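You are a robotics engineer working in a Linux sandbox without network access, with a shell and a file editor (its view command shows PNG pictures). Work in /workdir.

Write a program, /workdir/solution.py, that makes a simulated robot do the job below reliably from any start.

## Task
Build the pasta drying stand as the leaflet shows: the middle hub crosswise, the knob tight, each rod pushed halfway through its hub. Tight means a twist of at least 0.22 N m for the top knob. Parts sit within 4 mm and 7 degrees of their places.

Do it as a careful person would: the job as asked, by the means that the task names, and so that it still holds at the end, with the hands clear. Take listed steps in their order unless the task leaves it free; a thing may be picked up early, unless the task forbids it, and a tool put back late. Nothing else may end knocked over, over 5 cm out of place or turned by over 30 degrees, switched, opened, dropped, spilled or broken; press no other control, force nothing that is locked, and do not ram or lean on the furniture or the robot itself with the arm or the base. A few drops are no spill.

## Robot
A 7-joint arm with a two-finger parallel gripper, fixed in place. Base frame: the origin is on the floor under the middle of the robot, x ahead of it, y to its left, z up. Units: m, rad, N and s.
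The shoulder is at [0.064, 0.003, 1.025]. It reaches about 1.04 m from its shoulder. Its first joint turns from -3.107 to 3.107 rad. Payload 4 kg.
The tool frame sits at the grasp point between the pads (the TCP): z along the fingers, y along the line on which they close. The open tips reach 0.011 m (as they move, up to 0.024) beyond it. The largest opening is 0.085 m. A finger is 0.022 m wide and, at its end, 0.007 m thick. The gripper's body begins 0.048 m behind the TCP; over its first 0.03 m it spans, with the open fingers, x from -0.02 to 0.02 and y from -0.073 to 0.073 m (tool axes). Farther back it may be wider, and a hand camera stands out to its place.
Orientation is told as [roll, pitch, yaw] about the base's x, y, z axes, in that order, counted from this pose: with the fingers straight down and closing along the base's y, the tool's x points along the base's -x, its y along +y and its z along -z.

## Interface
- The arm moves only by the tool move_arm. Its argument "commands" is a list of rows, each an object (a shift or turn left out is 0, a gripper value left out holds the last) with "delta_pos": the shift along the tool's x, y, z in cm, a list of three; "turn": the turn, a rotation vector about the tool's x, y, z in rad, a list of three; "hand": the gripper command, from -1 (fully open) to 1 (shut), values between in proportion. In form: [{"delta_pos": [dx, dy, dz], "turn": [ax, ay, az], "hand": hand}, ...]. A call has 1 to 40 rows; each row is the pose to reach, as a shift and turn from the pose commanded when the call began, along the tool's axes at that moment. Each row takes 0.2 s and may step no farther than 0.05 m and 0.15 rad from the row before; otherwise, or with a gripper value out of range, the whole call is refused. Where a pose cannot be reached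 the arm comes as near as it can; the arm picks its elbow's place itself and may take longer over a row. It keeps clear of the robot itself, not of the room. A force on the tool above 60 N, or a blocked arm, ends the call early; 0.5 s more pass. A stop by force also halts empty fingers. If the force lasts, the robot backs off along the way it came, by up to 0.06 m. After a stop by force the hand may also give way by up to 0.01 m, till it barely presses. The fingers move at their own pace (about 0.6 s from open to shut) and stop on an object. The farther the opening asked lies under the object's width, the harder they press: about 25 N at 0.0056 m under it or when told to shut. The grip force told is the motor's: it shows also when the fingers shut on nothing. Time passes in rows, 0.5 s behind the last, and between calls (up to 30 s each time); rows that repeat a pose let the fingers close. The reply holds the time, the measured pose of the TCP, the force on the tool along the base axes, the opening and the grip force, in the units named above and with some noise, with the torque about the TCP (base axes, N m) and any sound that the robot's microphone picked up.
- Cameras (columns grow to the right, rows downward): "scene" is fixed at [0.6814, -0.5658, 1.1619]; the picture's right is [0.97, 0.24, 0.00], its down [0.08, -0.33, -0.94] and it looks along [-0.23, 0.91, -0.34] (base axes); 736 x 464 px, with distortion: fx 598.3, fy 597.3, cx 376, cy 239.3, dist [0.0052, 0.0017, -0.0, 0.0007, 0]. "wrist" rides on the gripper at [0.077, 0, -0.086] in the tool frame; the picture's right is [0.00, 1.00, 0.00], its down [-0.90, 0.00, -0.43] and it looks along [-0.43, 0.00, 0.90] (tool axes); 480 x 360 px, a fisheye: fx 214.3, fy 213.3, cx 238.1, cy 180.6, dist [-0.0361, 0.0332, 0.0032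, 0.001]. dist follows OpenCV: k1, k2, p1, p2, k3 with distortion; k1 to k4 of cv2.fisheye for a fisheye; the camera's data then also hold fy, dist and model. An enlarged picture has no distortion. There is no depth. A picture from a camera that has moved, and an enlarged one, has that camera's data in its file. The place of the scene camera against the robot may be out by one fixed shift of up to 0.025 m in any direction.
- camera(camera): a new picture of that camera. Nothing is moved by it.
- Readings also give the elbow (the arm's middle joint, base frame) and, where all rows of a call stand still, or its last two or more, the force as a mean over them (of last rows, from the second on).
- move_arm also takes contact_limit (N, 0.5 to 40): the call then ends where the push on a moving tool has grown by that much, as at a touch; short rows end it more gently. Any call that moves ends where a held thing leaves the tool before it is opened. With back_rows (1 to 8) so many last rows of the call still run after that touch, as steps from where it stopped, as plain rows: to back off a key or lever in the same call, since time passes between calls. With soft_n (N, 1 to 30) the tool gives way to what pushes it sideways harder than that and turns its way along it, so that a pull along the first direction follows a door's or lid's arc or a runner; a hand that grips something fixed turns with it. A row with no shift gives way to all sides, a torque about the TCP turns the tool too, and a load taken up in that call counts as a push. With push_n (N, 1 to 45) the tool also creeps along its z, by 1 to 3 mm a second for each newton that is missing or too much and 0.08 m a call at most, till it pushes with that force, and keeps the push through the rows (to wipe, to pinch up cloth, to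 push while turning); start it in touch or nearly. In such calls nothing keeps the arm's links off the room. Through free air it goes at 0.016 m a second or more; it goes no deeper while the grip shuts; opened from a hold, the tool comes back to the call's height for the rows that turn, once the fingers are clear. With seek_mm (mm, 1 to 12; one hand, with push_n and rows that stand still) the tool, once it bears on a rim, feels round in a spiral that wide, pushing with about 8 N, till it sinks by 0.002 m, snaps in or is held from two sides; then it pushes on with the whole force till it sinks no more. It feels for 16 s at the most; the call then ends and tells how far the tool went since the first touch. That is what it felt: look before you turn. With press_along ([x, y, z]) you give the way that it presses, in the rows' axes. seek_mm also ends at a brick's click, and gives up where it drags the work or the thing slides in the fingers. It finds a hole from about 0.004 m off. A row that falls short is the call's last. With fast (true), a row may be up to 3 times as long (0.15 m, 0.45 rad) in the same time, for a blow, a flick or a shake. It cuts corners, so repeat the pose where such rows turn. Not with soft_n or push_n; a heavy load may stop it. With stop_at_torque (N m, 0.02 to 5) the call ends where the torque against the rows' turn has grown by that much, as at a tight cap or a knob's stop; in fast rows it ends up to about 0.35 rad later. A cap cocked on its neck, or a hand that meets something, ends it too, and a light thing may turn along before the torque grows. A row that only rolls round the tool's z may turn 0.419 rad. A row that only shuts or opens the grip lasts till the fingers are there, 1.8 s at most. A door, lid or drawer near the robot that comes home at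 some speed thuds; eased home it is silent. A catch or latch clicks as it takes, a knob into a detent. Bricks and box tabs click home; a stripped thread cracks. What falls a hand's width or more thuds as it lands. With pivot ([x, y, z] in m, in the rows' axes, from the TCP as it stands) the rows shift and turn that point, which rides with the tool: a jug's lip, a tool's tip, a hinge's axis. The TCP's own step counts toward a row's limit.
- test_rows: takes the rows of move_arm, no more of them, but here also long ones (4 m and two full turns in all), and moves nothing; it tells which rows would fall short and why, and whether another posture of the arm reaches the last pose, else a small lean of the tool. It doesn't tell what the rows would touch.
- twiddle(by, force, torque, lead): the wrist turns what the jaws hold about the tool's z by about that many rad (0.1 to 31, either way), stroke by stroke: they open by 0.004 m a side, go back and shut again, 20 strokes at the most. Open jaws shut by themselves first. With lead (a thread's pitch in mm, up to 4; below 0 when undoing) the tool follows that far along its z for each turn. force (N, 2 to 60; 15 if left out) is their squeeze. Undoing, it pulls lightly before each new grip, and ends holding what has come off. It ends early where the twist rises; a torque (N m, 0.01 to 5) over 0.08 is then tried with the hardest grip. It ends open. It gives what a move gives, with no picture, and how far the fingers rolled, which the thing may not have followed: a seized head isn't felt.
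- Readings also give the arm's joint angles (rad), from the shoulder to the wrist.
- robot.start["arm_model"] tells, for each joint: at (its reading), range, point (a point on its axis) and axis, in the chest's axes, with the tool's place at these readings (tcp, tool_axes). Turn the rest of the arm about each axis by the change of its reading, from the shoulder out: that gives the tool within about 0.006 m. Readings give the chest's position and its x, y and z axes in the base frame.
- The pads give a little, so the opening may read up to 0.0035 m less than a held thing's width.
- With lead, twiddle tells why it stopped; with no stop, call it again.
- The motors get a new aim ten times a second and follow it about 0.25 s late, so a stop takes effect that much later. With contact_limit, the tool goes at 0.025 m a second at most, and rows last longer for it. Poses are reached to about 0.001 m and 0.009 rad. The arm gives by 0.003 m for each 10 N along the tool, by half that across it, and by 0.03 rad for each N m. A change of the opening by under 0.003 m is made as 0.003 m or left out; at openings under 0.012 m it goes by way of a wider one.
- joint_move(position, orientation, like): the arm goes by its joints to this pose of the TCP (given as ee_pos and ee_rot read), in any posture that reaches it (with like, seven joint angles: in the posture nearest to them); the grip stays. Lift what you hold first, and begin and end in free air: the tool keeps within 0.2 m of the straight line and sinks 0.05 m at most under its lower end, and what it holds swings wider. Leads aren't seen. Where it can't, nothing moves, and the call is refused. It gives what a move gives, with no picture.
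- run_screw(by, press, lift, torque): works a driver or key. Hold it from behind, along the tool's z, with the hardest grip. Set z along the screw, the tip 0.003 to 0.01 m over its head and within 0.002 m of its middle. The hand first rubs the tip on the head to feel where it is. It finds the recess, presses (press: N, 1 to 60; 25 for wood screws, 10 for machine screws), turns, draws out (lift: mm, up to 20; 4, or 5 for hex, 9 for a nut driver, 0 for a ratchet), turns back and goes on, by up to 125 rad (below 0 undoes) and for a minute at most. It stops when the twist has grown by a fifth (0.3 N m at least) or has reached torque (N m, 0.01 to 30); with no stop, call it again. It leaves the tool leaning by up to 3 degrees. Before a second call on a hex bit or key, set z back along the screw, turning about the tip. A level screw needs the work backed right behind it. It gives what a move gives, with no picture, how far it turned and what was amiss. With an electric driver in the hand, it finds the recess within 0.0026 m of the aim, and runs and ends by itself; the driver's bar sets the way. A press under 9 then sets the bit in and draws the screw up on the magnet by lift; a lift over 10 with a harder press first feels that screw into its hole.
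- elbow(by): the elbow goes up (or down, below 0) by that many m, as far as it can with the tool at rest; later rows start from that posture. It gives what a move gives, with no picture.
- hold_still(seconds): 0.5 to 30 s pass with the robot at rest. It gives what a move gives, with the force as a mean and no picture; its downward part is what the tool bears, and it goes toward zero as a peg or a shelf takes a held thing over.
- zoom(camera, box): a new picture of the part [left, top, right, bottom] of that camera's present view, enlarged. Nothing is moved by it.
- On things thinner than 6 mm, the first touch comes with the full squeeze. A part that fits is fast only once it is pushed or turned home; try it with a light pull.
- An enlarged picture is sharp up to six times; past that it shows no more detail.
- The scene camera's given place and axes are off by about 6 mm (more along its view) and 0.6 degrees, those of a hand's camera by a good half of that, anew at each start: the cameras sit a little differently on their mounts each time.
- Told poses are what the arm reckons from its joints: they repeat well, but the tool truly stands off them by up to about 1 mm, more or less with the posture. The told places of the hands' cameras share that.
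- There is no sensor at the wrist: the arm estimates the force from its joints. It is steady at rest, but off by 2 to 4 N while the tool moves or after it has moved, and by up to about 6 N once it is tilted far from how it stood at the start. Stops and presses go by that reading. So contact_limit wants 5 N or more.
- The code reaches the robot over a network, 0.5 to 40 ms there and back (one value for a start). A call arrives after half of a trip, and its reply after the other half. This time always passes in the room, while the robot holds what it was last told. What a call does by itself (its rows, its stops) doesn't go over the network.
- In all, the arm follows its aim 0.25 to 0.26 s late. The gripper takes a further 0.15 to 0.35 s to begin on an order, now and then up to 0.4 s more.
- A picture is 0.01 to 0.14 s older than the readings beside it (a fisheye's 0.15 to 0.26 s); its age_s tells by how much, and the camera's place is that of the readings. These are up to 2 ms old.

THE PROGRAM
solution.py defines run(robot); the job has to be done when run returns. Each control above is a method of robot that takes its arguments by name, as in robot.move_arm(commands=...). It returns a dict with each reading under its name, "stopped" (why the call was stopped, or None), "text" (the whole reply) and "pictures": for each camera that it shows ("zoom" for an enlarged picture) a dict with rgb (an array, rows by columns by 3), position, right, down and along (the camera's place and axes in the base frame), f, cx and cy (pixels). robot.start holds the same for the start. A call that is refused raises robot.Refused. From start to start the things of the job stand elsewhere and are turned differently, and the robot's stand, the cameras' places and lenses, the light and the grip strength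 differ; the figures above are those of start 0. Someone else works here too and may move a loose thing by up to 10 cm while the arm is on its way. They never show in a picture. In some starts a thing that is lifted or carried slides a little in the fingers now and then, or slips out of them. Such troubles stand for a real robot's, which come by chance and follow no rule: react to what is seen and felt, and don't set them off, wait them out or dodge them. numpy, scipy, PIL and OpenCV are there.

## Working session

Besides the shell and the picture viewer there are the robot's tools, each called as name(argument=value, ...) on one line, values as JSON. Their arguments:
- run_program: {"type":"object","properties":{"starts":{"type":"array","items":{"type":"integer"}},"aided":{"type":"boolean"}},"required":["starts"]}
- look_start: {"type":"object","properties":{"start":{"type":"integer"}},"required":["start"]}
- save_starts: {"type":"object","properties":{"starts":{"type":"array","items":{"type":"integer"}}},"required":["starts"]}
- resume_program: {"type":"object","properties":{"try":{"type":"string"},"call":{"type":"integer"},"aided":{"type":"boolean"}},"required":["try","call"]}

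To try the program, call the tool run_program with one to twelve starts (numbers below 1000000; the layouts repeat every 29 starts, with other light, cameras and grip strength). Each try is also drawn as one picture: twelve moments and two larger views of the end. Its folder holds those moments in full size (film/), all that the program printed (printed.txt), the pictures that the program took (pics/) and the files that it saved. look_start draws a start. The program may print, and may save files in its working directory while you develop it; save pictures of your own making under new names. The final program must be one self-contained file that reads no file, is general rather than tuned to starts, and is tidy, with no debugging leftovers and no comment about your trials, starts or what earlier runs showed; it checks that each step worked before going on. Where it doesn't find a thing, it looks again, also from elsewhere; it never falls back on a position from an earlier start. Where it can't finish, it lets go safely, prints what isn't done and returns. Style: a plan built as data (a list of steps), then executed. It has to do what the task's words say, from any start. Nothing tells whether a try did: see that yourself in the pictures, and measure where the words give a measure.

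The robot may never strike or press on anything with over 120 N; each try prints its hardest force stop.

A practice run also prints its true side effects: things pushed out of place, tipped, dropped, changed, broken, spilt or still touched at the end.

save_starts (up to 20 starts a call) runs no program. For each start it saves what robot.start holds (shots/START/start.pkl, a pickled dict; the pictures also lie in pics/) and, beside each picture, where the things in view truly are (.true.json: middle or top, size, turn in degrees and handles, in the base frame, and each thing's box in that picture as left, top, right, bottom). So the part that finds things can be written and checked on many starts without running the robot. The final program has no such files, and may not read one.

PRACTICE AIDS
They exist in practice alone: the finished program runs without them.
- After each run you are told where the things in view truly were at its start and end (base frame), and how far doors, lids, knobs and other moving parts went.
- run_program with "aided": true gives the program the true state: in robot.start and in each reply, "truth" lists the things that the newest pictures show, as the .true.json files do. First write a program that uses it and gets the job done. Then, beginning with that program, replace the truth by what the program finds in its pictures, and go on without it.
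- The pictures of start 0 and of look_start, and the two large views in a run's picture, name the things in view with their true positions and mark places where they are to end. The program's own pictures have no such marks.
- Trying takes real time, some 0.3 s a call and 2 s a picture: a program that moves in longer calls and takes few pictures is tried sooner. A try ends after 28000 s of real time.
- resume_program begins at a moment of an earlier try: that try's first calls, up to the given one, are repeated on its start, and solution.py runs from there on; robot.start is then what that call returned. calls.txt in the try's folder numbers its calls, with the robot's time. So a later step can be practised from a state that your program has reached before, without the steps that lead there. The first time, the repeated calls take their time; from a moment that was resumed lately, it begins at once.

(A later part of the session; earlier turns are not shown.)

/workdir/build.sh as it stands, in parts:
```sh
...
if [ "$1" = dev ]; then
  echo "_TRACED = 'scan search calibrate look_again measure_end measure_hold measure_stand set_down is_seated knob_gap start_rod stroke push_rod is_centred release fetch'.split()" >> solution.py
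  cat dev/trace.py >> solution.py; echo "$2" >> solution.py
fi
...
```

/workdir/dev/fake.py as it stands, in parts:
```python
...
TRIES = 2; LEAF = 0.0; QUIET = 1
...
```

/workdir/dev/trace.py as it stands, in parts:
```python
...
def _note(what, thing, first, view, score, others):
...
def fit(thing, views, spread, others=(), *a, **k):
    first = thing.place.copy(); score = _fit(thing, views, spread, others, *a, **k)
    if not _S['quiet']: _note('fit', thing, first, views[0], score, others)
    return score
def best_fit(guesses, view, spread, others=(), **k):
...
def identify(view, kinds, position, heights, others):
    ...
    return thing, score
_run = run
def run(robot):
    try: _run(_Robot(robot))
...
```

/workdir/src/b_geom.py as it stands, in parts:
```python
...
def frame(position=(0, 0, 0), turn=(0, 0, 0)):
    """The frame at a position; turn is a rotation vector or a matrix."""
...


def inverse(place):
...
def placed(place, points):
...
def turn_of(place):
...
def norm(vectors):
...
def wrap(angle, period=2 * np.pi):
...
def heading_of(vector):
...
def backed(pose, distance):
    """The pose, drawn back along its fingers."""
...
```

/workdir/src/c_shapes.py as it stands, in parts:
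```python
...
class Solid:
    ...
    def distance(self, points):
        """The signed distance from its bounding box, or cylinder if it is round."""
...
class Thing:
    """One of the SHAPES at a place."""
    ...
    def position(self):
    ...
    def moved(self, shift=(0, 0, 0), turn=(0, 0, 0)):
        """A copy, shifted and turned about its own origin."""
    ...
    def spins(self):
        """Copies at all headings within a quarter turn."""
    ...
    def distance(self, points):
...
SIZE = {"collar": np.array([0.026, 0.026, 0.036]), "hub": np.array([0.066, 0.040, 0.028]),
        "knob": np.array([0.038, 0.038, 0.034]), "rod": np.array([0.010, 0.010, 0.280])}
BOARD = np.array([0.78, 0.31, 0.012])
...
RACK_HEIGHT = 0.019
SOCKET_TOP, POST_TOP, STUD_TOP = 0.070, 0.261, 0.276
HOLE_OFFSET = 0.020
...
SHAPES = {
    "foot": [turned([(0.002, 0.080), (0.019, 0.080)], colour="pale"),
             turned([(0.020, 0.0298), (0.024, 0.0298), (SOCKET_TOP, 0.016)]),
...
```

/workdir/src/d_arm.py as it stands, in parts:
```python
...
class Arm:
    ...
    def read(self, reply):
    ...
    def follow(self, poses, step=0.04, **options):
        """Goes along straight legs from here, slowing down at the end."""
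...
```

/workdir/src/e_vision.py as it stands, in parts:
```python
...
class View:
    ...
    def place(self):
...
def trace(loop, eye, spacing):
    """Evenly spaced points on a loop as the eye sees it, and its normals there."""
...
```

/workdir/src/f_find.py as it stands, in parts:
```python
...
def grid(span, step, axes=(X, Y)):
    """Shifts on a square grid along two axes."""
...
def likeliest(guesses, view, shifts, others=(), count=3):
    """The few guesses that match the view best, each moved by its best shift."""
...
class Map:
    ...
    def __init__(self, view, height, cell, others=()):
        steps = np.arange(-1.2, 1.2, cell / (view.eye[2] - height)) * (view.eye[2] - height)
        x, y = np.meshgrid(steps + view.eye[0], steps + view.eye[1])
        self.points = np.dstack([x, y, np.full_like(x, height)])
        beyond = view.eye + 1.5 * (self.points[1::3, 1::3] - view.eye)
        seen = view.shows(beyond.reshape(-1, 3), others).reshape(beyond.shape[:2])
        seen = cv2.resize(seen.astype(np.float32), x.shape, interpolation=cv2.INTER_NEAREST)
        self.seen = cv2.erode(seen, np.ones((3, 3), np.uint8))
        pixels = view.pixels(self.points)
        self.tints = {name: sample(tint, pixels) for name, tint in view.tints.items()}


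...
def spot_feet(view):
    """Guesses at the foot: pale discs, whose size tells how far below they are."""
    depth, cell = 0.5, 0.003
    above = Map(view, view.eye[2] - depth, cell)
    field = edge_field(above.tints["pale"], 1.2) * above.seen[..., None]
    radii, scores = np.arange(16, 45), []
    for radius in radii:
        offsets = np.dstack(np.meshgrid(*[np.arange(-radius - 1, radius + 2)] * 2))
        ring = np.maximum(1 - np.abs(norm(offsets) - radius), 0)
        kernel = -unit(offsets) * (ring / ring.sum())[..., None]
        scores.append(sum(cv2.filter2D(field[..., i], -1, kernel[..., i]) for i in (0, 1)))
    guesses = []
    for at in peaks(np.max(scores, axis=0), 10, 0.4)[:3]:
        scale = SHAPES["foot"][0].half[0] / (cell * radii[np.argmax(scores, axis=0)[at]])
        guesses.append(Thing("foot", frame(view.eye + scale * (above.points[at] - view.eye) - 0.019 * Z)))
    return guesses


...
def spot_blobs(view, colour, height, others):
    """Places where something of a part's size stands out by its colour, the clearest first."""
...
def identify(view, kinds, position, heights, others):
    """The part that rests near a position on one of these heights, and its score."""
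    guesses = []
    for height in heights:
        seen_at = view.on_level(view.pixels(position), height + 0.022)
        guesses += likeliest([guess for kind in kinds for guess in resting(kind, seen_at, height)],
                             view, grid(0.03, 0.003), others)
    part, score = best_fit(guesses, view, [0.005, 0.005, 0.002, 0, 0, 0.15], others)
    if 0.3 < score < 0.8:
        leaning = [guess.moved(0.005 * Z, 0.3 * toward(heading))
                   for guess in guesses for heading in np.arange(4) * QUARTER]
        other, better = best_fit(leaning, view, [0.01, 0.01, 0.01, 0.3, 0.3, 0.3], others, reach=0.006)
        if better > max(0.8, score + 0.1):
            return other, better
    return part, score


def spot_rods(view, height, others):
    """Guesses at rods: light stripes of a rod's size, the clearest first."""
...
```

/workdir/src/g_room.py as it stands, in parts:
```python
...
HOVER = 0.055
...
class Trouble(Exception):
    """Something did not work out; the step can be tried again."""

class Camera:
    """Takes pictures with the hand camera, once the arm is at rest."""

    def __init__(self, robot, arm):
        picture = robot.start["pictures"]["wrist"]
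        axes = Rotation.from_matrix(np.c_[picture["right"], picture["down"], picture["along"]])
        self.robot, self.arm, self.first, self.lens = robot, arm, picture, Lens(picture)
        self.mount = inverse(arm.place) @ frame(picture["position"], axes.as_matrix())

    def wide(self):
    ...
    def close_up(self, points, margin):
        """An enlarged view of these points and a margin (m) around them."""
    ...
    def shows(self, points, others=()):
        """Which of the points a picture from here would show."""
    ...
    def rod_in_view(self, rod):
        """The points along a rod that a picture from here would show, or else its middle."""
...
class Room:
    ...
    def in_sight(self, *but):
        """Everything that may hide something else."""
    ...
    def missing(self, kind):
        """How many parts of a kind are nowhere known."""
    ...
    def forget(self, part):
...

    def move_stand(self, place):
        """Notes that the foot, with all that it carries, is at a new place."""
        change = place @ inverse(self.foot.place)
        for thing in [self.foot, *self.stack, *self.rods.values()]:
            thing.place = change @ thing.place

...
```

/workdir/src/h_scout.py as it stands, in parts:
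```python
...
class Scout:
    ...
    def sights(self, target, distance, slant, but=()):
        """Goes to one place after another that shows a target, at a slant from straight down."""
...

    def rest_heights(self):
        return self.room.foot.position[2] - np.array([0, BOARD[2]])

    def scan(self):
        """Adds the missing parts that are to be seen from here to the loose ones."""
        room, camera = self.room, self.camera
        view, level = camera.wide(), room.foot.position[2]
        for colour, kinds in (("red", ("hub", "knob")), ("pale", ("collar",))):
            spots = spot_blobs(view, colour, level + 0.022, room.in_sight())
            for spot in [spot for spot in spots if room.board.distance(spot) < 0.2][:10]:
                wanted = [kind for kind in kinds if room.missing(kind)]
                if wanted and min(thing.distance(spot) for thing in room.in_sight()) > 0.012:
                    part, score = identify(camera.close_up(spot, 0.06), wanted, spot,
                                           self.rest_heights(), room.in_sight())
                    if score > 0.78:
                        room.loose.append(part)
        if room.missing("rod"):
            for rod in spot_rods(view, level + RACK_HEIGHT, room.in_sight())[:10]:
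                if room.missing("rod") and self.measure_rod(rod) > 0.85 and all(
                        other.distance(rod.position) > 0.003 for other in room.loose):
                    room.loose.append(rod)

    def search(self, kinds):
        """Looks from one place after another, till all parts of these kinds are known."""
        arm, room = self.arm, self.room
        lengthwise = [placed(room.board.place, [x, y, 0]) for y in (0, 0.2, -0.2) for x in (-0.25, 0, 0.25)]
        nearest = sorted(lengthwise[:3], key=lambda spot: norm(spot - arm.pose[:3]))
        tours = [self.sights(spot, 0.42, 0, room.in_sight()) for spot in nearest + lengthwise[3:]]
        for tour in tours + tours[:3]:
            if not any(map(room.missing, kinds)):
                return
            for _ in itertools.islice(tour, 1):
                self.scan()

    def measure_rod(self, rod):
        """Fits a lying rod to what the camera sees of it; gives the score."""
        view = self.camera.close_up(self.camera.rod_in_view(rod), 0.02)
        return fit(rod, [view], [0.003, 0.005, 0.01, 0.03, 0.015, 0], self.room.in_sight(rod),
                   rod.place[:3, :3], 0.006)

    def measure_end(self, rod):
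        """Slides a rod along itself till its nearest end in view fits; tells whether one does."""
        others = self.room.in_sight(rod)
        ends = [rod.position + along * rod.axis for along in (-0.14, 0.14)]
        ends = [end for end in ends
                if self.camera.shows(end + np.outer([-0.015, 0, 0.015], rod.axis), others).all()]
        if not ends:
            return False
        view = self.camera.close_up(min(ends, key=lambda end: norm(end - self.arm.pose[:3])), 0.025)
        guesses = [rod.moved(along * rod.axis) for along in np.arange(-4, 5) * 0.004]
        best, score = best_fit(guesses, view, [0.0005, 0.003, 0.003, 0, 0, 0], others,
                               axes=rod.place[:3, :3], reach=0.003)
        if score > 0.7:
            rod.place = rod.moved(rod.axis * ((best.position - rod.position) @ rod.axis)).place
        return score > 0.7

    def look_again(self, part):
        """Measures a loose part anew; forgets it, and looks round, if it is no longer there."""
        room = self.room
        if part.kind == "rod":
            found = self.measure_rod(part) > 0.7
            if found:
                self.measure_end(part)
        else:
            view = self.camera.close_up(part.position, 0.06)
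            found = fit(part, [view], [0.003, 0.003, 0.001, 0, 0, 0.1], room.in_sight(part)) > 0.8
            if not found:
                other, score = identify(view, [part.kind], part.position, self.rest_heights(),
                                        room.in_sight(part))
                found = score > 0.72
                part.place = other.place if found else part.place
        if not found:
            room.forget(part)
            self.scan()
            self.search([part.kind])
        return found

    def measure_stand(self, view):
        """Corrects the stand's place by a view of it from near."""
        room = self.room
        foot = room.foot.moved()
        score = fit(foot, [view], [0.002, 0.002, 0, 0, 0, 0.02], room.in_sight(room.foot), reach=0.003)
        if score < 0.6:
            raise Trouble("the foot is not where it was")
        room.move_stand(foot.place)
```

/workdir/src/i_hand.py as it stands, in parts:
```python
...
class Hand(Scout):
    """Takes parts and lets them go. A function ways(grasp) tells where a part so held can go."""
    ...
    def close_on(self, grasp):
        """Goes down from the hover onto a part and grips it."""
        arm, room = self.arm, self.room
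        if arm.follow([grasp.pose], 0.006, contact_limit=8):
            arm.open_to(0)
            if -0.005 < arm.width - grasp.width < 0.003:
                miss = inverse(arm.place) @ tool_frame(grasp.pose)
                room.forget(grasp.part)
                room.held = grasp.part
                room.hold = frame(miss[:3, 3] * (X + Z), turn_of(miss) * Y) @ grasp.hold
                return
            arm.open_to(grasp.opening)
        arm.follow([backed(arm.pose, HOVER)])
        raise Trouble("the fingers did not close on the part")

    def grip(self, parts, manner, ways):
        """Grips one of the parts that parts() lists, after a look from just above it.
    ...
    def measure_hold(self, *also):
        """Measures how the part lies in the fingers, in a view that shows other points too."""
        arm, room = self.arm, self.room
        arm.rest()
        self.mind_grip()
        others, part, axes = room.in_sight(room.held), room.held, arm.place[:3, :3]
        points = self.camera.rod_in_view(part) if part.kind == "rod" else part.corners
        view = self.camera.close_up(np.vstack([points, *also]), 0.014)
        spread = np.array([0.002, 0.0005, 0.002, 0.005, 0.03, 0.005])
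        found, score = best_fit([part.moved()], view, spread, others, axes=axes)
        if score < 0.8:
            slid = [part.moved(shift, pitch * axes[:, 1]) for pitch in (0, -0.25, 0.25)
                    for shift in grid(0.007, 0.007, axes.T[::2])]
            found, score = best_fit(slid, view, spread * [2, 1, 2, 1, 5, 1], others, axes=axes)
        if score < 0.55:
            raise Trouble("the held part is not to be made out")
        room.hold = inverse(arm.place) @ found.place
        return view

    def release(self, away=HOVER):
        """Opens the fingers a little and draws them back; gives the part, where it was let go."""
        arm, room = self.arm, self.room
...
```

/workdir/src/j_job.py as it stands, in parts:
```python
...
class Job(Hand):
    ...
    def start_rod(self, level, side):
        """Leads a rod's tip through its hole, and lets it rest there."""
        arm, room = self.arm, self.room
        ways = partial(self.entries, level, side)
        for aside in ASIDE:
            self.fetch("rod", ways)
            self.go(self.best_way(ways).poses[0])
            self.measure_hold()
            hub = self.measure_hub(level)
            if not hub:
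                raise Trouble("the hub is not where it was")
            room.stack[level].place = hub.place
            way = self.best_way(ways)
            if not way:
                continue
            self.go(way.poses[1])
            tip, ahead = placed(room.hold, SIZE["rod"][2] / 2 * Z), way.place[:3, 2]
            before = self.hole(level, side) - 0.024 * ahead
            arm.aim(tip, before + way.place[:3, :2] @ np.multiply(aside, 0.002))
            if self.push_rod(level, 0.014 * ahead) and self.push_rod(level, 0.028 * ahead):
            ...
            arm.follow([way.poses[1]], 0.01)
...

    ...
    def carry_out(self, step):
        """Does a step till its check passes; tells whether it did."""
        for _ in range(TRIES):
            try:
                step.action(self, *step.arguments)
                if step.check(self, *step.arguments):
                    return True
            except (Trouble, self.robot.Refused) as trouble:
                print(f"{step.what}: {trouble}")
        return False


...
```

```bash
cd /workdir; python3 - <<'EOF'
s=open('src/h_scout.py').read()
a=s.index('    def rest_heights(self):'); b=s.index('    def search(self, kinds):')
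s=s[:a]+'''    def scan(self):
        """Adds the missing parts that are to be seen from here to the loose ones."""
        room, camera = self.room, self.camera
        view, level = camera.wide(), room.foot.position[2]
        for colour, kinds in (("red", ("hub", "knob")), ("pale", ("collar",))):
            alike = [thing for thing in room.in_sight() if thing.solids[0].colour in (colour, "pale")
                     and (colour == "pale" or thing is not room.foot)]
            spots = spot_blobs(view, colour, level + 0.022, alike)
            for spot in [spot for spot in spots if room.board.distance(spot) < 0.2][:10]:
                wanted = [kind for kind in kinds if room.missing(kind)]
                if wanted and all(thing.distance(spot) > 0.008 for thing in room.loose + room.stack
                                  if thing.kind != "rod"):
                    part, score = identify(camera.close_up(spot, 0.06), wanted, spot,
                                           room.rest_heights(spot), room.in_sight())
                    if score > 0.7:
                        room.loose.append(part)
        if room.missing("rod"):
            for rod in spot_rods(view, level + RACK_HEIGHT, room.in_sight())[:12]:
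                if room.missing("rod") and room.is_over_board(rod) and self.measure_rod(
                        rod, np.arange(-5, 6) * 0.006) > 0.85 and all(
                        other.distance(rod.position) > 0.003 for other in room.loose):
                    room.loose.append(rod)

'''+s[b:]
a=s.index('    def measure_rod(self, rod):'); b=s.index('    def measure_end(self, rod):')
s=s[:a]+'''    def measure_rod(self, rod, slides=(0,)):
        """Fits a lying rod to what the camera sees of it; gives the score."""
        view = self.camera.close_up(self.camera.rod_in_view(rod), 0.02 + max(slides))
        best, score = best_fit([rod.moved(along * rod.axis) for along in slides], view,
                               [0.003, 0.005, 0.01, 0.03, 0.015, 0], self.room.in_sight(rod),
                               axes=rod.place[:3, :3], reach=0.006)
        rod.place = best.place
        return score

'''+s[b:]
s=s.replace('''[0.003, 0.003, 0.001, 0, 0, 0.1], room.in_sight(part)) > 0.8
''','''[0.003, 0.003, 0.001, 0, 0, 0.1], room.in_sight(part)) > 0.78
''').replace('''                other, score = identify(view, [part.kind], part.position, self.rest_heights(),
                                        room.in_sight(part))
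                found = score > 0.72
''','''                other, score = identify(view, [part.kind], part.position,
                                        room.rest_heights(part.position), room.in_sight(part))
                found = score > 0.68
''')
s=s.replace('''        if score < 0.6:
            raise Trouble("the foot is not where it was")
        room.move_stand(foot.place)
''','''        if score < 0.6:
            raise StandMoved
        room.move_stand(foot.place)

    def find_stand_again(self):
        """Looks from above for the foot, which is no longer where it was."""
        room = self.room
        for _ in self.sights(room.foot.position, 0.45, 0, room.in_sight()):
            view, heading = self.camera.wide(), heading_of(room.foot.place[:3, 0])
            foot, score = best_fit(likeliest([room.foot], view, grid(0.13, 0.005), [room.held] * bool(room.held)),
                                   view, [0.01, 0.01, 0, 0, 0, 0], reach=0.01)
            if score > 0.45:
                foot, score = best_fit(foot.spins(), self.camera.close_up(foot.position + 0.1 * Z, 0.13),
                                       [0.005, 0.005, 0, 0, 0, 0.1])
            if score > 0.45:
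                turn = wrap(heading_of(foot.place[:3, 0]) - heading, QUARTER)
                return room.move_stand(frame(foot.position, (heading + turn) * Z))
''')
open('src/h_scout.py','w').write(s)

s=open('src/g_room.py').read()
s=s.replace('''class Camera:''','''class StandMoved(Trouble):
    def __str__(self):
        return "the stand is not where it was"


class Camera:''')
s=s.replace('''    def move_stand(self, place):''','''    def is_over_board(self, thing):
        return (np.abs(placed(inverse(self.board.place), thing.position)[:2]) < BOARD[:2] / 2 - 0.012).all()

    def rest_heights(self, spot):
        """The heights of the tops that a part near a spot may rest on."""
        level, heights = self.foot.position[2], []
        if self.board.distance(spot * [1, 1, 0] + level * Z) < 0.03:
            heights.append(level)
        if (np.abs(placed(inverse(self.board.place), spot)[:2]) > BOARD[:2] / 2 - 0.04).any():
            heights.append(level - BOARD[2])
        if norm((spot - self.foot.position)[:2]) < 0.1:
            heights.append(level + DISC_TOP)
        if any(Thing("rod", slot).distance(spot) < 0.02 for slot in self.rack):
            heights.append(level + RACK_HEIGHT + SIZE["rod"][0] / 2)
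        return heights

    def move_stand(self, place):''')
open('src/g_room.py','w').write(s)

s=open('src/c_shapes.py').read()
s=s.replace("SOCKET_TOP, POST_TOP, STUD_TOP = 0.070, 0.261, 0.276","DISC_TOP, SOCKET_TOP, POST_TOP, STUD_TOP = 0.019, 0.070, 0.261, 0.276").replace("(0.019, 0.080)]","(DISC_TOP, 0.080)]")
open('src/c_shapes.py','w').write(s)

s=open('src/f_find.py').read()
s=s.replace("- 0.019 * Z)))","- DISC_TOP * Z)))")
s=s.replace("self.seen = cv2.erode(seen, np.ones((3, 3), np.uint8))","self.seen = cv2.erode(seen, np.ones((5, 5), np.uint8))")
s=s.replace('''        if better > max(0.8, score + 0.1):
            return other, better
    return part, score
''','''        if better > max(0.8, score + 0.1):
            part, score = other, better
    return part, score if part and view.shows(part.corners, others).mean() > 0.55 else 0.0
''')
open('src/f_find.py','w').write(s)

s=open('src/i_hand.py').read()
a=s.index('        spread = np.array([0.002, 0.0005'); b=s.index('        room.hold = inverse(arm.place) @ found.place')
s=s[:a]+'''        slid = [part.moved(shift, pitch * axes[:, 1]) for pitch in (0, -0.25, 0.25)
                for shift in grid(0.006, 0.006, axes.T[::2])]
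        scores = np.array([fit(guess, [view], [0.003, 0.0005, 0.003, 0.005, 0.08, 0.005], others, axes)
                           for guess in slid])
        doubts = [10 * norm(guess.position - part.position)
                  + 0.2 * norm(turn_of(guess.place @ inverse(part.place))) for guess in slid]
        best = np.argmax(scores - doubts)
        if scores[best] < 0.55:
            raise Trouble("the held part is not to be made out")
'''+s[b:].replace("found.place","slid[best].place",1)
s=s.replace('''        arm.follow([backed(arm.pose, HOVER)])
        raise Trouble("the fingers did not close on the part")''','''        arm.follow([backed(arm.pose, HOVER)])
        if grasp.part in room.loose:
            room.forget(grasp.part)
        raise Trouble("the fingers did not close on the part")''')
open('src/i_hand.py','w').write(s)

s=open('src/j_job.py').read()
s=s.replace('''                raise Trouble("the hub is not where it was")''','''                raise StandMoved''')
s=s.replace('''        for _ in range(TRIES):
            try:
                step.action(self, *step.arguments)
                if step.check(self, *step.arguments):
                    return True
            except (Trouble, self.robot.Refused) as trouble:
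                print(f"{step.what}: {trouble}")
        return False
''','''        has_moved = False
        for _ in range(TRIES):
            try:
                if has_moved:
                    self.find_stand_again()
                    has_moved = False
                step.action(self, *step.arguments)
                if step.check(self, *step.arguments):
                    return True
            except (Trouble, self.robot.Refused) as trouble:
                print(f"{step.what}: {trouble}")
                has_moved |= isinstance(trouble, StandMoved)
        return False
''')
open('src/j_job.py','w').write(s)

s=open('dev/trace.py').read()
s=s.replace("_run = run\n","""_mh = Hand.measure_hold
def _mh2(self, *a):
    self.room.in_sight(); first = self.arm.place @ self.room.hold; _S['quiet'] += 1; _S['fits'] = []
    try: v = _mh(self, *a)
    finally: _S['quiet'] -= 1
    t = Thing(self.room.held.kind, self.arm.place @ self.room.hold)
    _note('hold', t, first, v, min(_S['fits'], key=lambda f: norm(f[0] - t.position))[1], self.room.in_sight(self.room.held))
    return v
Hand.measure_hold = _mh2
_run = run
""")
s=s.replace("    if not _S['quiet']: _note('fit', thing","    _S.setdefault('fits', []).append((thing.position.copy(), score))\n    if not _S['quiet']: _note('fit', thing")
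open('dev/trace.py','w').write(s)
EOF
sed -i "s/'scan search /'find_stand_again right_elbow_ scan search /; s/ right_elbow_//" build.sh; ./build.sh dev; grep -n "class Scout" -A12 solution.py | head -5; export OMP_NUM_THREADS=1; python3 dev/fake.py 3 | cut -c1-100
```

```text
1789 solution.py
969:class Scout:
970-    """Moves about and looks, to keep the things of the room where they truly are."""
971-
972-    def __init__(self, robot):
973-        self.robot, self.arm = robot, Arm(robot)
3 True 1655 17s q3 0.94 lim 0.15 short 0 el 11 0.4:2/74 -0.5:9/92 0.4:3/108 0.4:4/116 0.4:3/72 -0.5:
```

run_program(starts=[87,88,90,91,92,95,100,114], aided=true)

```text
start 87: the program ran to its end; ended at 972 s after 639 calls; force stops 0; side effects: none; picture: runs/018_start87/film.png
truly, at the start (base frame, m): marble foot middle [0.475, 0.255, 0.89], turned -44.0 degrees; collar middle [0.467, 0.409, 0.77], turned -34.0 degrees; hub middle [0.187, 0.421, 0.766], turned -40.0 degrees; collar middle [0.274, 0.403, 0.77], turned -62.0 degrees; hub middle [0.251, 0.484, 0.766], turned -46.0 degrees; collar middle [0.308, 0.24, 0.77], turned -104.0 degrees; hub middle [0.298, 0.613, 0.766], turned 73.0 degrees; drying rod middle [0.589, 0.168, 0.771], turned -45.0 degrees; drying rod middle [0.615, 0.141, 0.771], turned -45.0 degrees; drying rod middle [0.641, 0.115, 0.771], turned -45.0 degrees; drying rod middle [0.668, 0.089, 0.771], turned -45.0 degrees; drying rod middle [0.694, 0.063, 0.771], turned -45.0 degrees; drying rod middle [0.72, 0.037, 0.771], turned -45.0 degrees; top knob middle [0.431, 0.127, 0.769], turned -98.0 degrees; pasta board middle [0.463, 0.293, 0.756], turned -45.0 degrees; pasta stand leaflet middle [0.646, 0.476, 0.873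], turned -45.0 degrees
truly, at the end (base frame, m): marble foot middle [0.475, 0.255, 0.89], turned -44.0 degrees; collar middle [0.476, 0.254, 0.904], turned -45.0 degrees; hub middle [0.475, 0.255, 0.872], turned -42.0 degrees; collar middle [0.475, 0.255, 0.84], turned -42.0 degrees; hub middle [0.476, 0.255, 0.936], turned -136.0 degrees; collar middle [0.475, 0.254, 0.968], turned -134.0 degrees; hub middle [0.475, 0.255, 1.0], turned -45.0 degrees; drying rod middle [0.461, 0.268, 0.871], turned -43.0 degrees; drying rod middle [0.49, 0.241, 0.871], turned -42.0 degrees; drying rod middle [0.49, 0.268, 0.935], turned -136.0 degrees; drying rod middle [0.462, 0.241, 0.935], turned 44.0 degrees; drying rod middle [0.49, 0.241, 0.999], turned -45.0 degrees; drying rod middle [0.46, 0.269, 0.999], turned -44.0 degrees; top knob middle [0.475, 0.255, 1.031], turned -116.0 degrees; pasta board middle [0.463, 0.293, 0.756], turned -45.0 degrees
The stand is built.

start 88: the program ran to its end; ended at 968 s after 634 calls; force stops 0; side effects: none; picture: runs/018_start88/film.png
truly, at the start (base frame, m): marble foot middle [0.402, 0.373, 0.89], turned -126.0 degrees; collar middle [0.302, 0.695, 0.758], turned -142.0 degrees; hub middle [0.081, 0.527, 0.766], turned -40.0 degrees; collar middle [0.241, 0.578, 0.77], turned 75.0 degrees; hub middle [0.145, 0.59, 0.766], turned -46.0 degrees; collar middle [0.167, 0.42, 0.77], turned -54.0 degrees; hub middle [0.202, 0.694, 0.766], turned 132.0 degrees; drying rod middle [0.483, 0.274, 0.771], turned -45.0 degrees; drying rod middle [0.509, 0.247, 0.771], turned -45.0 degrees; drying rod middle [0.535, 0.221, 0.771], turned -45.0 degrees; drying rod middle [0.561, 0.195, 0.771], turned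 -45.0 degrees; drying rod middle [0.588, 0.169, 0.771], turned -45.0 degrees; drying rod middle [0.614, 0.143, 0.771], turned -45.0 degrees; top knob middle [0.211, 0.343, 0.769], turned 32.0 degrees; pasta board middle [0.357, 0.4, 0.756], turned -45.0 degrees
truly, at the end (base frame, m): marble foot middle [0.402, 0.373, 0.89], turned -126.0 degrees; collar middle [0.403, 0.373, 0.968], turned -127.0 degrees; hub middle [0.402, 0.373, 0.872], turned -36.0 degrees; collar middle [0.403, 0.373, 0.904], turned 55.0 degrees; hub middle [0.403, 0.373, 0.936], turned -126.0 degrees; collar middle [0.403, 0.373, 0.84], turned -36.0 degrees; hub middle [0.403, 0.372, 1.0], turned 144.0 degrees; drying rod middle [0.385, 0.384, 0.871], turned -35.0 degrees; drying rod middle [0.418, 0.36, 0.871], turned -36.0 degrees; drying rod middle [0.414, 0.389, 0.935], turned 54.0 degrees; drying rod middle [0.392, 0.357, 0.935], turned 55.0 degrees; drying rod middle [0.385, 0.383, 0.999], turned -35.0 degrees; drying rod middle [0.419, 0.361, 0.999], turned -36.0 degrees; top knob middle [0.402, 0.373, 1.031], turned -10.0 degrees; pasta board middle [0.357, 0.4, 0.756], turned -45.0 degrees
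The stand is built.

start 90: the program ran to its end; ended at 91 s after 93 calls; force stops 0; side effects: none; picture: runs/018_start90/film.png
truly, at the start (base frame, m): marble foot middle [0.489, 0.304, 0.89], turned -139.0 degrees; collar middle [0.17, 0.378, 0.77], turned 26.0 degrees; hub middle [0.152, 0.456, 0.766], turned -40.0 degrees; collar middle [0.335, 0.471, 0.77], turned -135.0 degrees; hub middle [0.216, 0.52, 0.766], turned -46.0 degrees; collar middle [0.302, 0.655, 0.77], turned -52.0 degrees; hub middle [0.238, 0.576, 0.766], turned 133.0 degrees; drying rod middle [0.554, 0.203, 0.771], turned -45.0 degrees; drying rod middle [0.58, 0.177, 0.771], turned -45.0 degrees; drying rod middle [0.606, 0.151, 0.771], turned -45.0 degrees; drying rod middle [0.632, 0.124, 0.771], turned -45.0 degrees; drying rod middle [0.658, 0.098, 0.771], turned -45.0 degrees; drying rod middle [0.684, 0.072, 0.771], turned -45.0 degrees; top knob middle [0.396, 0.181, 0.769], turned -30.0 degrees; pasta board middle [0.428, 0.329, 0.756], turned -45.0 degrees
truly, at the end (base frame, m): marble foot middle [0.489, 0.304, 0.89], turned -139.0 degrees; collar middle [0.17, 0.378, 0.77], turned 26.0 degrees; hub middle [0.152, 0.456, 0.766], turned -40.0 degrees; collar middle [0.335, 0.471, 0.77], turned -135.0 degrees; hub middle [0.216, 0.52, 0.766], turned -46.0 degrees; collar middle [0.302, 0.655, 0.77], turned -52.0 degrees; hub middle [0.238, 0.576, 0.766], turned 133.0 degrees; drying rod middle [0.554, 0.203, 0.771], turned -45.0 degrees; drying rod middle [0.58, 0.177, 0.771], turned -45.0 degrees; drying rod middle [0.606, 0.151, 0.771], turned -45.0 degrees; drying rod middle [0.632, 0.124, 0.771], turned -45.0 degrees; drying rod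 middle [0.658, 0.098, 0.771], turned -45.0 degrees; drying rod middle [0.684, 0.072, 0.771], turned -45.0 degrees; top knob middle [0.396, 0.181, 0.769], turned -30.0 degrees
find the foot and the parts: it found no way there; nothing moved
find the foot and the parts: it found no way there; nothing moved
find the foot and the parts: it found no way there; nothing moved
find the foot and the parts: it found no way there; nothing moved
find the foot and the parts: it found no way there; nothing moved
find the foot and the parts: it found no way there; nothing moved
find the foot and the parts: it found no way there; nothing moved
find the foot and the parts: it found no way there; nothing moved
draw the hand clear: it found no way there; nothing moved
draw the hand clear: it found no way there; nothing moved
draw the hand clear: it found no way there; nothing moved
draw the hand clear: it found no way there; nothing moved
draw the hand clear: it found no way there; nothing moved
draw the hand clear: it found no way there; nothing moved
draw the hand clear: it found no way there; nothing moved
draw the hand clear: it found no way there; nothing moved
Not done: find the foot and the parts; put the first collar on the post; put the lowest hub on the post; put the second collar on the post; put the middle hub on the post, crosswise; put the third collar on the post; put the top hub on the post; screw the knob on, tight; push the first rod of the lowest hub halfway through; push the second rod of the lowest hub halfway through; push the first rod of the middle hub halfway through; push the second rod of the middle hub halfway through; push the first rod of the top hub halfway through; push the second rod of the top hub halfway through; see that the first rod of the lowest hub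 is still centred; see that the second rod of the lowest hub is still centred; see that the first rod of the middle hub is still centred; see that the second rod of the middle hub is still centred; see that the first rod of the top hub is still centred; see that the second rod of the top hub is still centred

start 91: the program ran to its end; ended at 991 s after 659 calls; force stops 0; side effects: none; picture: runs/018_start91/film.png
truly, at the start (base frame, m): marble foot middle [0.484, 0.487, 0.89], turned 38.0 degrees; collar middle [0.393, 0.365, 0.77], turned 7.0 degrees; hub middle [0.161, 0.534, 0.766], turned 102.0 degrees; collar middle [0.543, 0.362, 0.77], turned -48.0 degrees; hub middle [0.251, 0.626, 0.766], turned -46.0 degrees; collar middle [0.171, 0.639, 0.77], turned -42.0 degrees; hub middle [0.354, 0.667, 0.766], turned 119.0 degrees; drying rod middle [0.589, 0.309, 0.771], turned -45.0 degrees; drying rod middle [0.615, 0.283, 0.771], turned -45.0 degrees; drying rod middle [0.641, 0.257, 0.771], turned -45.0 degrees; drying rod middle [0.668, 0.231, 0.771], turned -45.0 degrees; drying rod middle [0.694, 0.204, 0.771], turned -45.0 degrees; drying rod middle [0.72, 0.178, 0.771], turned -45.0 degrees; top knob middle [0.304, 0.453, 0.769], turned -51.0 degrees; pasta board middle [0.463, 0.435, 0.756], turned -45.0 degrees
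truly, at the end (base frame, m): marble foot middle [0.484, 0.487, 0.89], turned 38.0 degrees; collar middle [0.485, 0.487, 0.904], turned -52.0 degrees; hub middle [0.485, 0.487, 0.872], turned 128.0 degrees; collar middle [0.485, 0.487, 0.84], turned -52.0 degrees; hub middle [0.484, 0.487, 1.0], turned -52.0 degrees; collar middle [0.484, 0.487, 0.968], turned -53.0 degrees; hub middle [0.485, 0.487, 0.936], turned 38.0 degrees; drying rod middle [0.473, 0.502, 0.871], turned -52.0 degrees; drying rod middle [0.498, 0.471, 0.871], turned -52.0 degrees; drying rod middle [0.501, 0.499, 0.935], turned 37.0 degrees; drying rod middle [0.469, 0.474, 0.935], turned 38.0 degrees; drying rod middle [0.473, 0.503, 0.999], turned -52.0 degrees; drying rod middle [0.496, 0.471, 0.999], turned -52.0 degrees; top knob middle [0.484, 0.487, 1.031], turned -89.0 degrees
push the first rod of the top hub halfway through: the part slipped out of the fingers
The stand is built.

start 92: the program ran to its end; ended at 780 s after 485 calls; force stops 0; side effects: pasta rod4 is still touched; picture: runs/018_start92/film.png
truly, at the start (base frame, m): marble foot middle [0.364, 0.424, 0.89], turned 178.0 degrees; collar middle [0.034, 0.559, 0.77], turned 164.0 degrees; hub middle [0.097, 0.5, 0.766], turned -40.0 degrees; collar middle [0.325, 0.235, 0.77], turned -171.0 degrees; hub middle [0.161, 0.564, 0.766], turned -46.0 degrees; collar middle [0.237, 0.52, 0.77], turned -130.0 degrees; hub middle [0.219, 0.702, 0.766], turned 167.0 degrees; drying rod middle [0.499, 0.248, 0.771], turned -45.0 degrees; drying rod middle [0.525, 0.222, 0.771], turned -45.0 degrees; drying rod middle [0.552, 0.195, 0.771], turned -45.0 degrees; drying rod middle [0.578,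 0.169, 0.771], turned -45.0 degrees; drying rod middle [0.604, 0.143, 0.771], turned -45.0 degrees; drying rod middle [0.63, 0.117, 0.771], turned -45.0 degrees; top knob middle [0.215, 0.343, 0.769], turned 93.0 degrees; pasta board middle [0.373, 0.373, 0.756], turned -45.0 degrees
truly, at the end (base frame, m): marble foot middle [0.364, 0.423, 0.89], turned 178.0 degrees; collar middle [0.364, 0.423, 0.968], turned 178.0 degrees; hub middle [0.364, 0.423, 0.936], turned -92.0 degrees; collar middle [0.363, 0.424, 0.84], turned 178.0 degrees; hub middle [0.364, 0.423, 0.872], turned 180.0 degrees; collar middle [0.364, 0.423, 0.904], turned -92.0 degrees; hub middle [0.364, 0.423, 1.0], turned 177.0 degrees; drying rod middle [0.383, 0.423, 0.871], turned 0.0 degrees; drying rod middle [0.343, 0.425, 0.871], turned 0.0 degrees; drying rod middle [0.365, 0.443, 0.935], turned -92.0 degrees; drying rod middle [0.108, 0.424, 0.99], turned -92.0 degrees; drying rod middle [0.604, 0.143, 0.771], turned -45.0 degrees; drying rod middle [0.63, 0.117, 0.771], turned -45.0 degrees; top knob middle [0.364, 0.423, 1.031], turned 47.0 degrees; pasta board middle [0.373, 0.373, 0.756], turned -45.0 degrees
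push the second rod of the middle hub halfway through: it found no way there; nothing moved
push the second rod of the middle hub halfway through: it found no way there; nothing moved
push the second rod of the middle hub halfway through: it found no way there; nothing moved
push the second rod of the middle hub halfway through: it found no way there; nothing moved
push the second rod of the middle hub halfway through: it found no way there; nothing moved
push the second rod of the middle hub halfway through: it found no way there; nothing moved
push the second rod of the middle hub halfway through: it found no way there; nothing moved
push the second rod of the middle hub halfway through: it found no way there; nothing moved
draw the hand clear: it found no way there; nothing moved
draw the hand clear: it found no way there; nothing moved
draw the hand clear: it found no way there; nothing moved
draw the hand clear: it found no way there; nothing moved
draw the hand clear: it found no way there; nothing moved
draw the hand clear: it found no way there; nothing moved
draw the hand clear: it found no way there; nothing moved
draw the hand clear: it found no way there; nothing moved
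Not done: push the second rod of the middle hub halfway through; push the first rod of the top hub halfway through; push the second rod of the top hub halfway through; see that the first rod of the lowest hub is still centred; see that the second rod of the lowest hub is still centred; see that the first rod of the middle hub is still centred; see that the second rod of the middle hub is still centred; see that the first rod of the top hub is still centred; see that the second rod of the top hub is still centred

start 95: the program ran to its end; ended at 114 s after 121 calls; force stops 0; side effects: none; picture: runs/018_start95/film.png
truly, at the start (base frame, m): marble foot middle [0.43, 0.257, 0.89], turned -29.0 degrees; collar middle [0.285, 0.534, 0.77], turned -32.0 degrees; hub middle [0.091, 0.408, 0.766], turned 54.0 degrees; collar middle [0.317, 0.339, 0.77], turned 139.0 degrees; hub middle [0.18, 0.484, 0.766], turned -46.0 degrees; collar middle [0.361, 0.593, 0.753], turned 28.0 degrees; hub middle [0.204, 0.566, 0.766], turned -88.0 degrees; drying rod middle [0.518, 0.168, 0.771], turned -45.0 degrees; drying rod middle [0.544, 0.141, 0.771], turned -45.0 degrees; drying rod middle [0.571, 0.115, 0.771], turned -45.0 degrees; drying rod middle [0.597, 0.089, 0.771], turned -45.0 degrees; drying rod middle [0.623, 0.063, 0.771], turned -45.0 degrees; drying rod middle [0.649, 0.037, 0.771], turned -45.0 degrees; top knob middle [0.277, 0.199, 0.769], turned -78.0 degrees; pasta board middle [0.392, 0.293, 0.756], turned -45.0 degrees
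truly, at the end (base frame, m): marble foot middle [0.43, 0.257, 0.89], turned -29.0 degrees; collar middle [0.285, 0.534, 0.77], turned -32.0 degrees; hub middle [0.091, 0.408, 0.766], turned 54.0 degrees; collar middle [0.317, 0.339, 0.77], turned 139.0 degrees; hub middle [0.18, 0.484, 0.766], turned -46.0 degrees; collar middle [0.361, 0.593, 0.753], turned 28.0 degrees; hub middle [0.204, 0.566, 0.766], turned -88.0 degrees; drying rod middle [0.518, 0.168, 0.771], turned -45.0 degrees; drying rod middle [0.544, 0.141, 0.771], turned -45.0 degrees; drying rod middle [0.571, 0.115, 0.771], turned -45.0 degrees; drying rod middle [0.597, 0.089, 0.771], turned -45.0 degrees; drying rod middle [0.623, 0.063, 0.771], turned -45.0 degrees; drying rod middle [0.649, 0.037, 0.771], turned -45.0 degrees; top knob middle [0.277, 0.199, 0.769], turned -78.0 degrees
find the foot and the parts: it found no way there; nothing moved
find the foot and the parts: it found no way there; nothing moved
find the foot and the parts: it found no way there; nothing moved
find the foot and the parts: it found no way there; nothing moved
find the foot and the parts: it found no way there; nothing moved
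find the foot and the parts: it found no way there; nothing moved
find the foot and the parts: it found no way there; nothing moved
find the foot and the parts: it found no way there; nothing moved
draw the hand clear: it found no way there; nothing moved
draw the hand clear: it found no way there; nothing moved
draw the hand clear: it found no way there; nothing moved
draw the hand clear: it found no way there; nothing moved
draw the hand clear: it found no way there; nothing moved
draw the hand clear: it found no way there; nothing moved
draw the hand clear: it found no way there; nothing moved
draw the hand clear: it found no way there; nothing moved
Not done: find the foot and the parts; put the first collar on the post; put the lowest hub on the post; put the second collar on the post; put the middle hub on the post, crosswise; put the third collar on the post; put the top hub on the post; screw the knob on, tight; push the first rod of the lowest hub halfway through; push the second rod of the lowest hub halfway through; push the first rod of the middle hub halfway through; push the second rod of the middle hub halfway through; push the first rod of the top hub halfway through; push the second rod of the top hub halfway through; see that the first rod of the lowest hub is still centred; see that the second rod of the lowest hub is still centred; see that the first rod of the middle hub is still centred; see that the second rod of the middle hub is still centred; see that the first rod of the top hub is still centred; see that the second rod of the top hub is still centred

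start 100: the program ran to its end; ended at 1118 s after 792 calls; force stops 0; side effects: pasta rod2 on the floor; pasta rod2 is still touched; picture: runs/018_start100/film.png
truly, at the start (base frame, m): marble foot middle [0.417, 0.555, 0.89], turned -36.0 degrees; collar middle [0.231, 0.57, 0.77], turned 125.0 degrees; hub middle [0.108, 0.637, 0.766], turned -40.0 degrees; collar middle [0.268, 0.523, 0.77], turned -43.0 degrees; hub middle [0.207, 0.712, 0.766], turned 113.0 degrees; collar middle [0.242, 0.64, 0.77], turned -47.0 degrees; hub middle [0.239, 0.796, 0.766], turned 163.0 degrees; drying rod middle [0.509, 0.383, 0.771], turned -45.0 degrees; drying rod middle [0.535, 0.357, 0.771], turned -45.0 degrees; drying rod middle [0.561, 0.331, 0.771], turned -45.0 degrees; drying rod middle [0.587, 0.304, 0.771], turned -45.0 degrees; drying rod middle [0.613, 0.278, 0.771], turned -45.0 degrees; drying rod middle [0.639, 0.252, 0.771], turned -45.0 degrees; top knob middle [0.256, 0.464, 0.769], turned 112.0 degrees
truly, at the end (base frame, m): marble foot middle [0.417, 0.555, 0.89], turned -36.0 degrees; collar middle [0.416, 0.556, 0.904], turned 144.0 degrees; hub middle [0.417, 0.555, 0.872], turned -39.0 degrees; collar middle [0.417, 0.556, 0.84], turned -38.0 degrees; hub middle [0.417, 0.556, 0.936], turned 55.0 degrees; collar middle [0.417, 0.556, 0.968], turned -36.0 degrees; hub middle [0.416, 0.556, 1.0], turned 144.0 degrees; drying rod middle [0.401, 0.568, 0.871], turned -39.0 degrees; drying rod middle [0.105, 0.169, 0.096], turned 2.0 degrees; drying rod middle [0.432, 0.542, 0.871], turned -39.0 degrees; drying rod middle [0.587, 0.305, 0.771], turned -45.0 degrees; drying rod middle [0.613, 0.278, 0.771], turned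 -45.0 degrees; drying rod middle [0.639, 0.252, 0.771], turned -45.0 degrees; top knob middle [0.417, 0.555, 1.031], turned 72.0 degrees
push the second rod of the lowest hub halfway through: the rod does not go into its hole
push the second rod of the lowest hub halfway through: the rod does not go into its hole
push the second rod of the lowest hub halfway through: the rod does not go into its hole
push the second rod of the lowest hub halfway through: the part slipped out of the fingers
push the first rod of the middle hub halfway through: it found no way there; nothing moved
push the first rod of the middle hub halfway through: it found no way there; nothing moved
push the first rod of the middle hub halfway through: it found no way there; nothing moved
push the first rod of the middle hub halfway through: it found no way there; nothing moved
push the first rod of the middle hub halfway through: it found no way there; nothing moved
push the first rod of the middle hub halfway through: it found no way there; nothing moved
push the first rod of the middle hub halfway through: it found no way there; nothing moved
push the first rod of the middle hub halfway through: it found no way there; nothing moved
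draw the hand clear: it found no way there; nothing moved
draw the hand clear: it found no way there; nothing moved
draw the hand clear: it found no way there; nothing moved
draw the hand clear: it found no way there; nothing moved
draw the hand clear: it found no way there; nothing moved
draw the hand clear: it found no way there; nothing moved
draw the hand clear: it found no way there; nothing moved
draw the hand clear: it found no way there; nothing moved
Not done: push the first rod of the middle hub halfway through; push the second rod of the middle hub halfway through; push the first rod of the top hub halfway through; push the second rod of the top hub halfway through; see that the first rod of the lowest hub is still centred; see that the second rod of the lowest hub is still centred; see that the first rod of the middle hub is still centred; see that the second rod of the middle hub is still centred; see that the first rod of the top hub is still centred; see that the second rod of the top hub is still centred

start 114: the program ran to its end; ended at 302 s after 239 calls; force stops 0; side effects: none; picture: runs/018_start114/film.png
truly, at the start (base frame, m): marble foot middle [0.29, 0.339, 0.89], turned -50.0 degrees; collar middle [0.078, 0.684, 0.77], turned 35.0 degrees; hub middle [0.064, 0.532, 0.766], turned -40.0 degrees; collar middle [0.093, 0.581, 0.77], turned -108.0 degrees; hub middle [0.285, 0.596, 0.766], turned 85.0 degrees; collar middle [-0.014, 0.584, 0.77], turned -173.0 degrees; hub middle [0.237, 0.691, 0.766], turned 167.0 degrees; drying rod middle [0.467, 0.281, 0.771], turned -45.0 degrees; drying rod middle [0.494, 0.255, 0.771], turned -45.0 degrees; drying rod middle [0.52, 0.229, 0.771], turned -45.0 degrees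; drying rod middle [0.546, 0.203, 0.771], turned -45.0 degrees; drying rod middle [0.573, 0.177, 0.771], turned -45.0 degrees; drying rod middle [0.599, 0.151, 0.771], turned -45.0 degrees; top knob middle [0.146, 0.389, 0.769], turned 163.0 degrees; pasta board middle [0.341, 0.407, 0.756], turned -45.0 degrees; pasta stand leaflet middle [0.54, 0.582, 0.873], turned -45.0 degrees
truly, at the end (base frame, m): marble foot middle [0.29, 0.339, 0.89], turned -50.0 degrees; collar middle [0.29, 0.339, 0.904], turned 40.0 degrees; hub middle [0.29, 0.339, 0.936], turned -140.0 degrees; collar middle [0.289, 0.339, 0.84], turned -140.0 degrees; hub middle [0.29, 0.34, 0.872], turned 130.0 degrees; collar middle [-0.014, 0.584, 0.77], turned -173.0 degrees; hub middle [0.237, 0.691, 0.766], turned 167.0 degrees; drying rod middle [0.467, 0.281, 0.771], turned -45.0 degrees; drying rod middle [0.494, 0.255, 0.771], turned -45.0 degrees; drying rod middle [0.52, 0.229, 0.771], turned -45.0 degrees; drying rod middle [0.546, 0.203, 0.771], turned -45.0 degrees; drying rod middle [0.573, 0.177, 0.771], turned -45.0 degrees; drying rod middle [0.599, 0.151, 0.771], turned -45.0 degrees; top knob middle [0.146, 0.389, 0.769], turned 163.0 degrees; pasta board middle [0.341, 0.407, 0.756], turned -45.0 degrees
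put the third collar on the post: it found no way there; nothing moved
put the third collar on the post: it found no way there; nothing moved
put the third collar on the post: it found no way there; nothing moved
put the third collar on the post: it found no way there; nothing moved
put the third collar on the post: it found no way there; nothing moved
put the third collar on the post: it found no way there; nothing moved
put the third collar on the post: it found no way there; nothing moved
put the third collar on the post: it found no way there; nothing moved
draw the hand clear: it found no way there; nothing moved
draw the hand clear: it found no way there; nothing moved
draw the hand clear: it found no way there; nothing moved
draw the hand clear: it found no way there; nothing moved
draw the hand clear: it found no way there; nothing moved
draw the hand clear: it found no way there; nothing moved
draw the hand clear: it found no way there; nothing moved
draw the hand clear: it found no way there; nothing moved
Not done: put the third collar on the post; put the top hub on the post; screw the knob on, tight; push the first rod of the lowest hub halfway through; push the second rod of the lowest hub halfway through; push the first rod of the middle hub halfway through; push the second rod of the middle hub halfway through; push the first rod of the top hub halfway through; push the second rod of the top hub halfway through; see that the first rod of the lowest hub is still centred; see that the second rod of the lowest hub is still centred; see that the first rod of the middle hub is still centred; see that the second rod of the middle hub is still centred; see that the first rod of the top hub is still centred; see that the second rod of the top hub is still centred
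```

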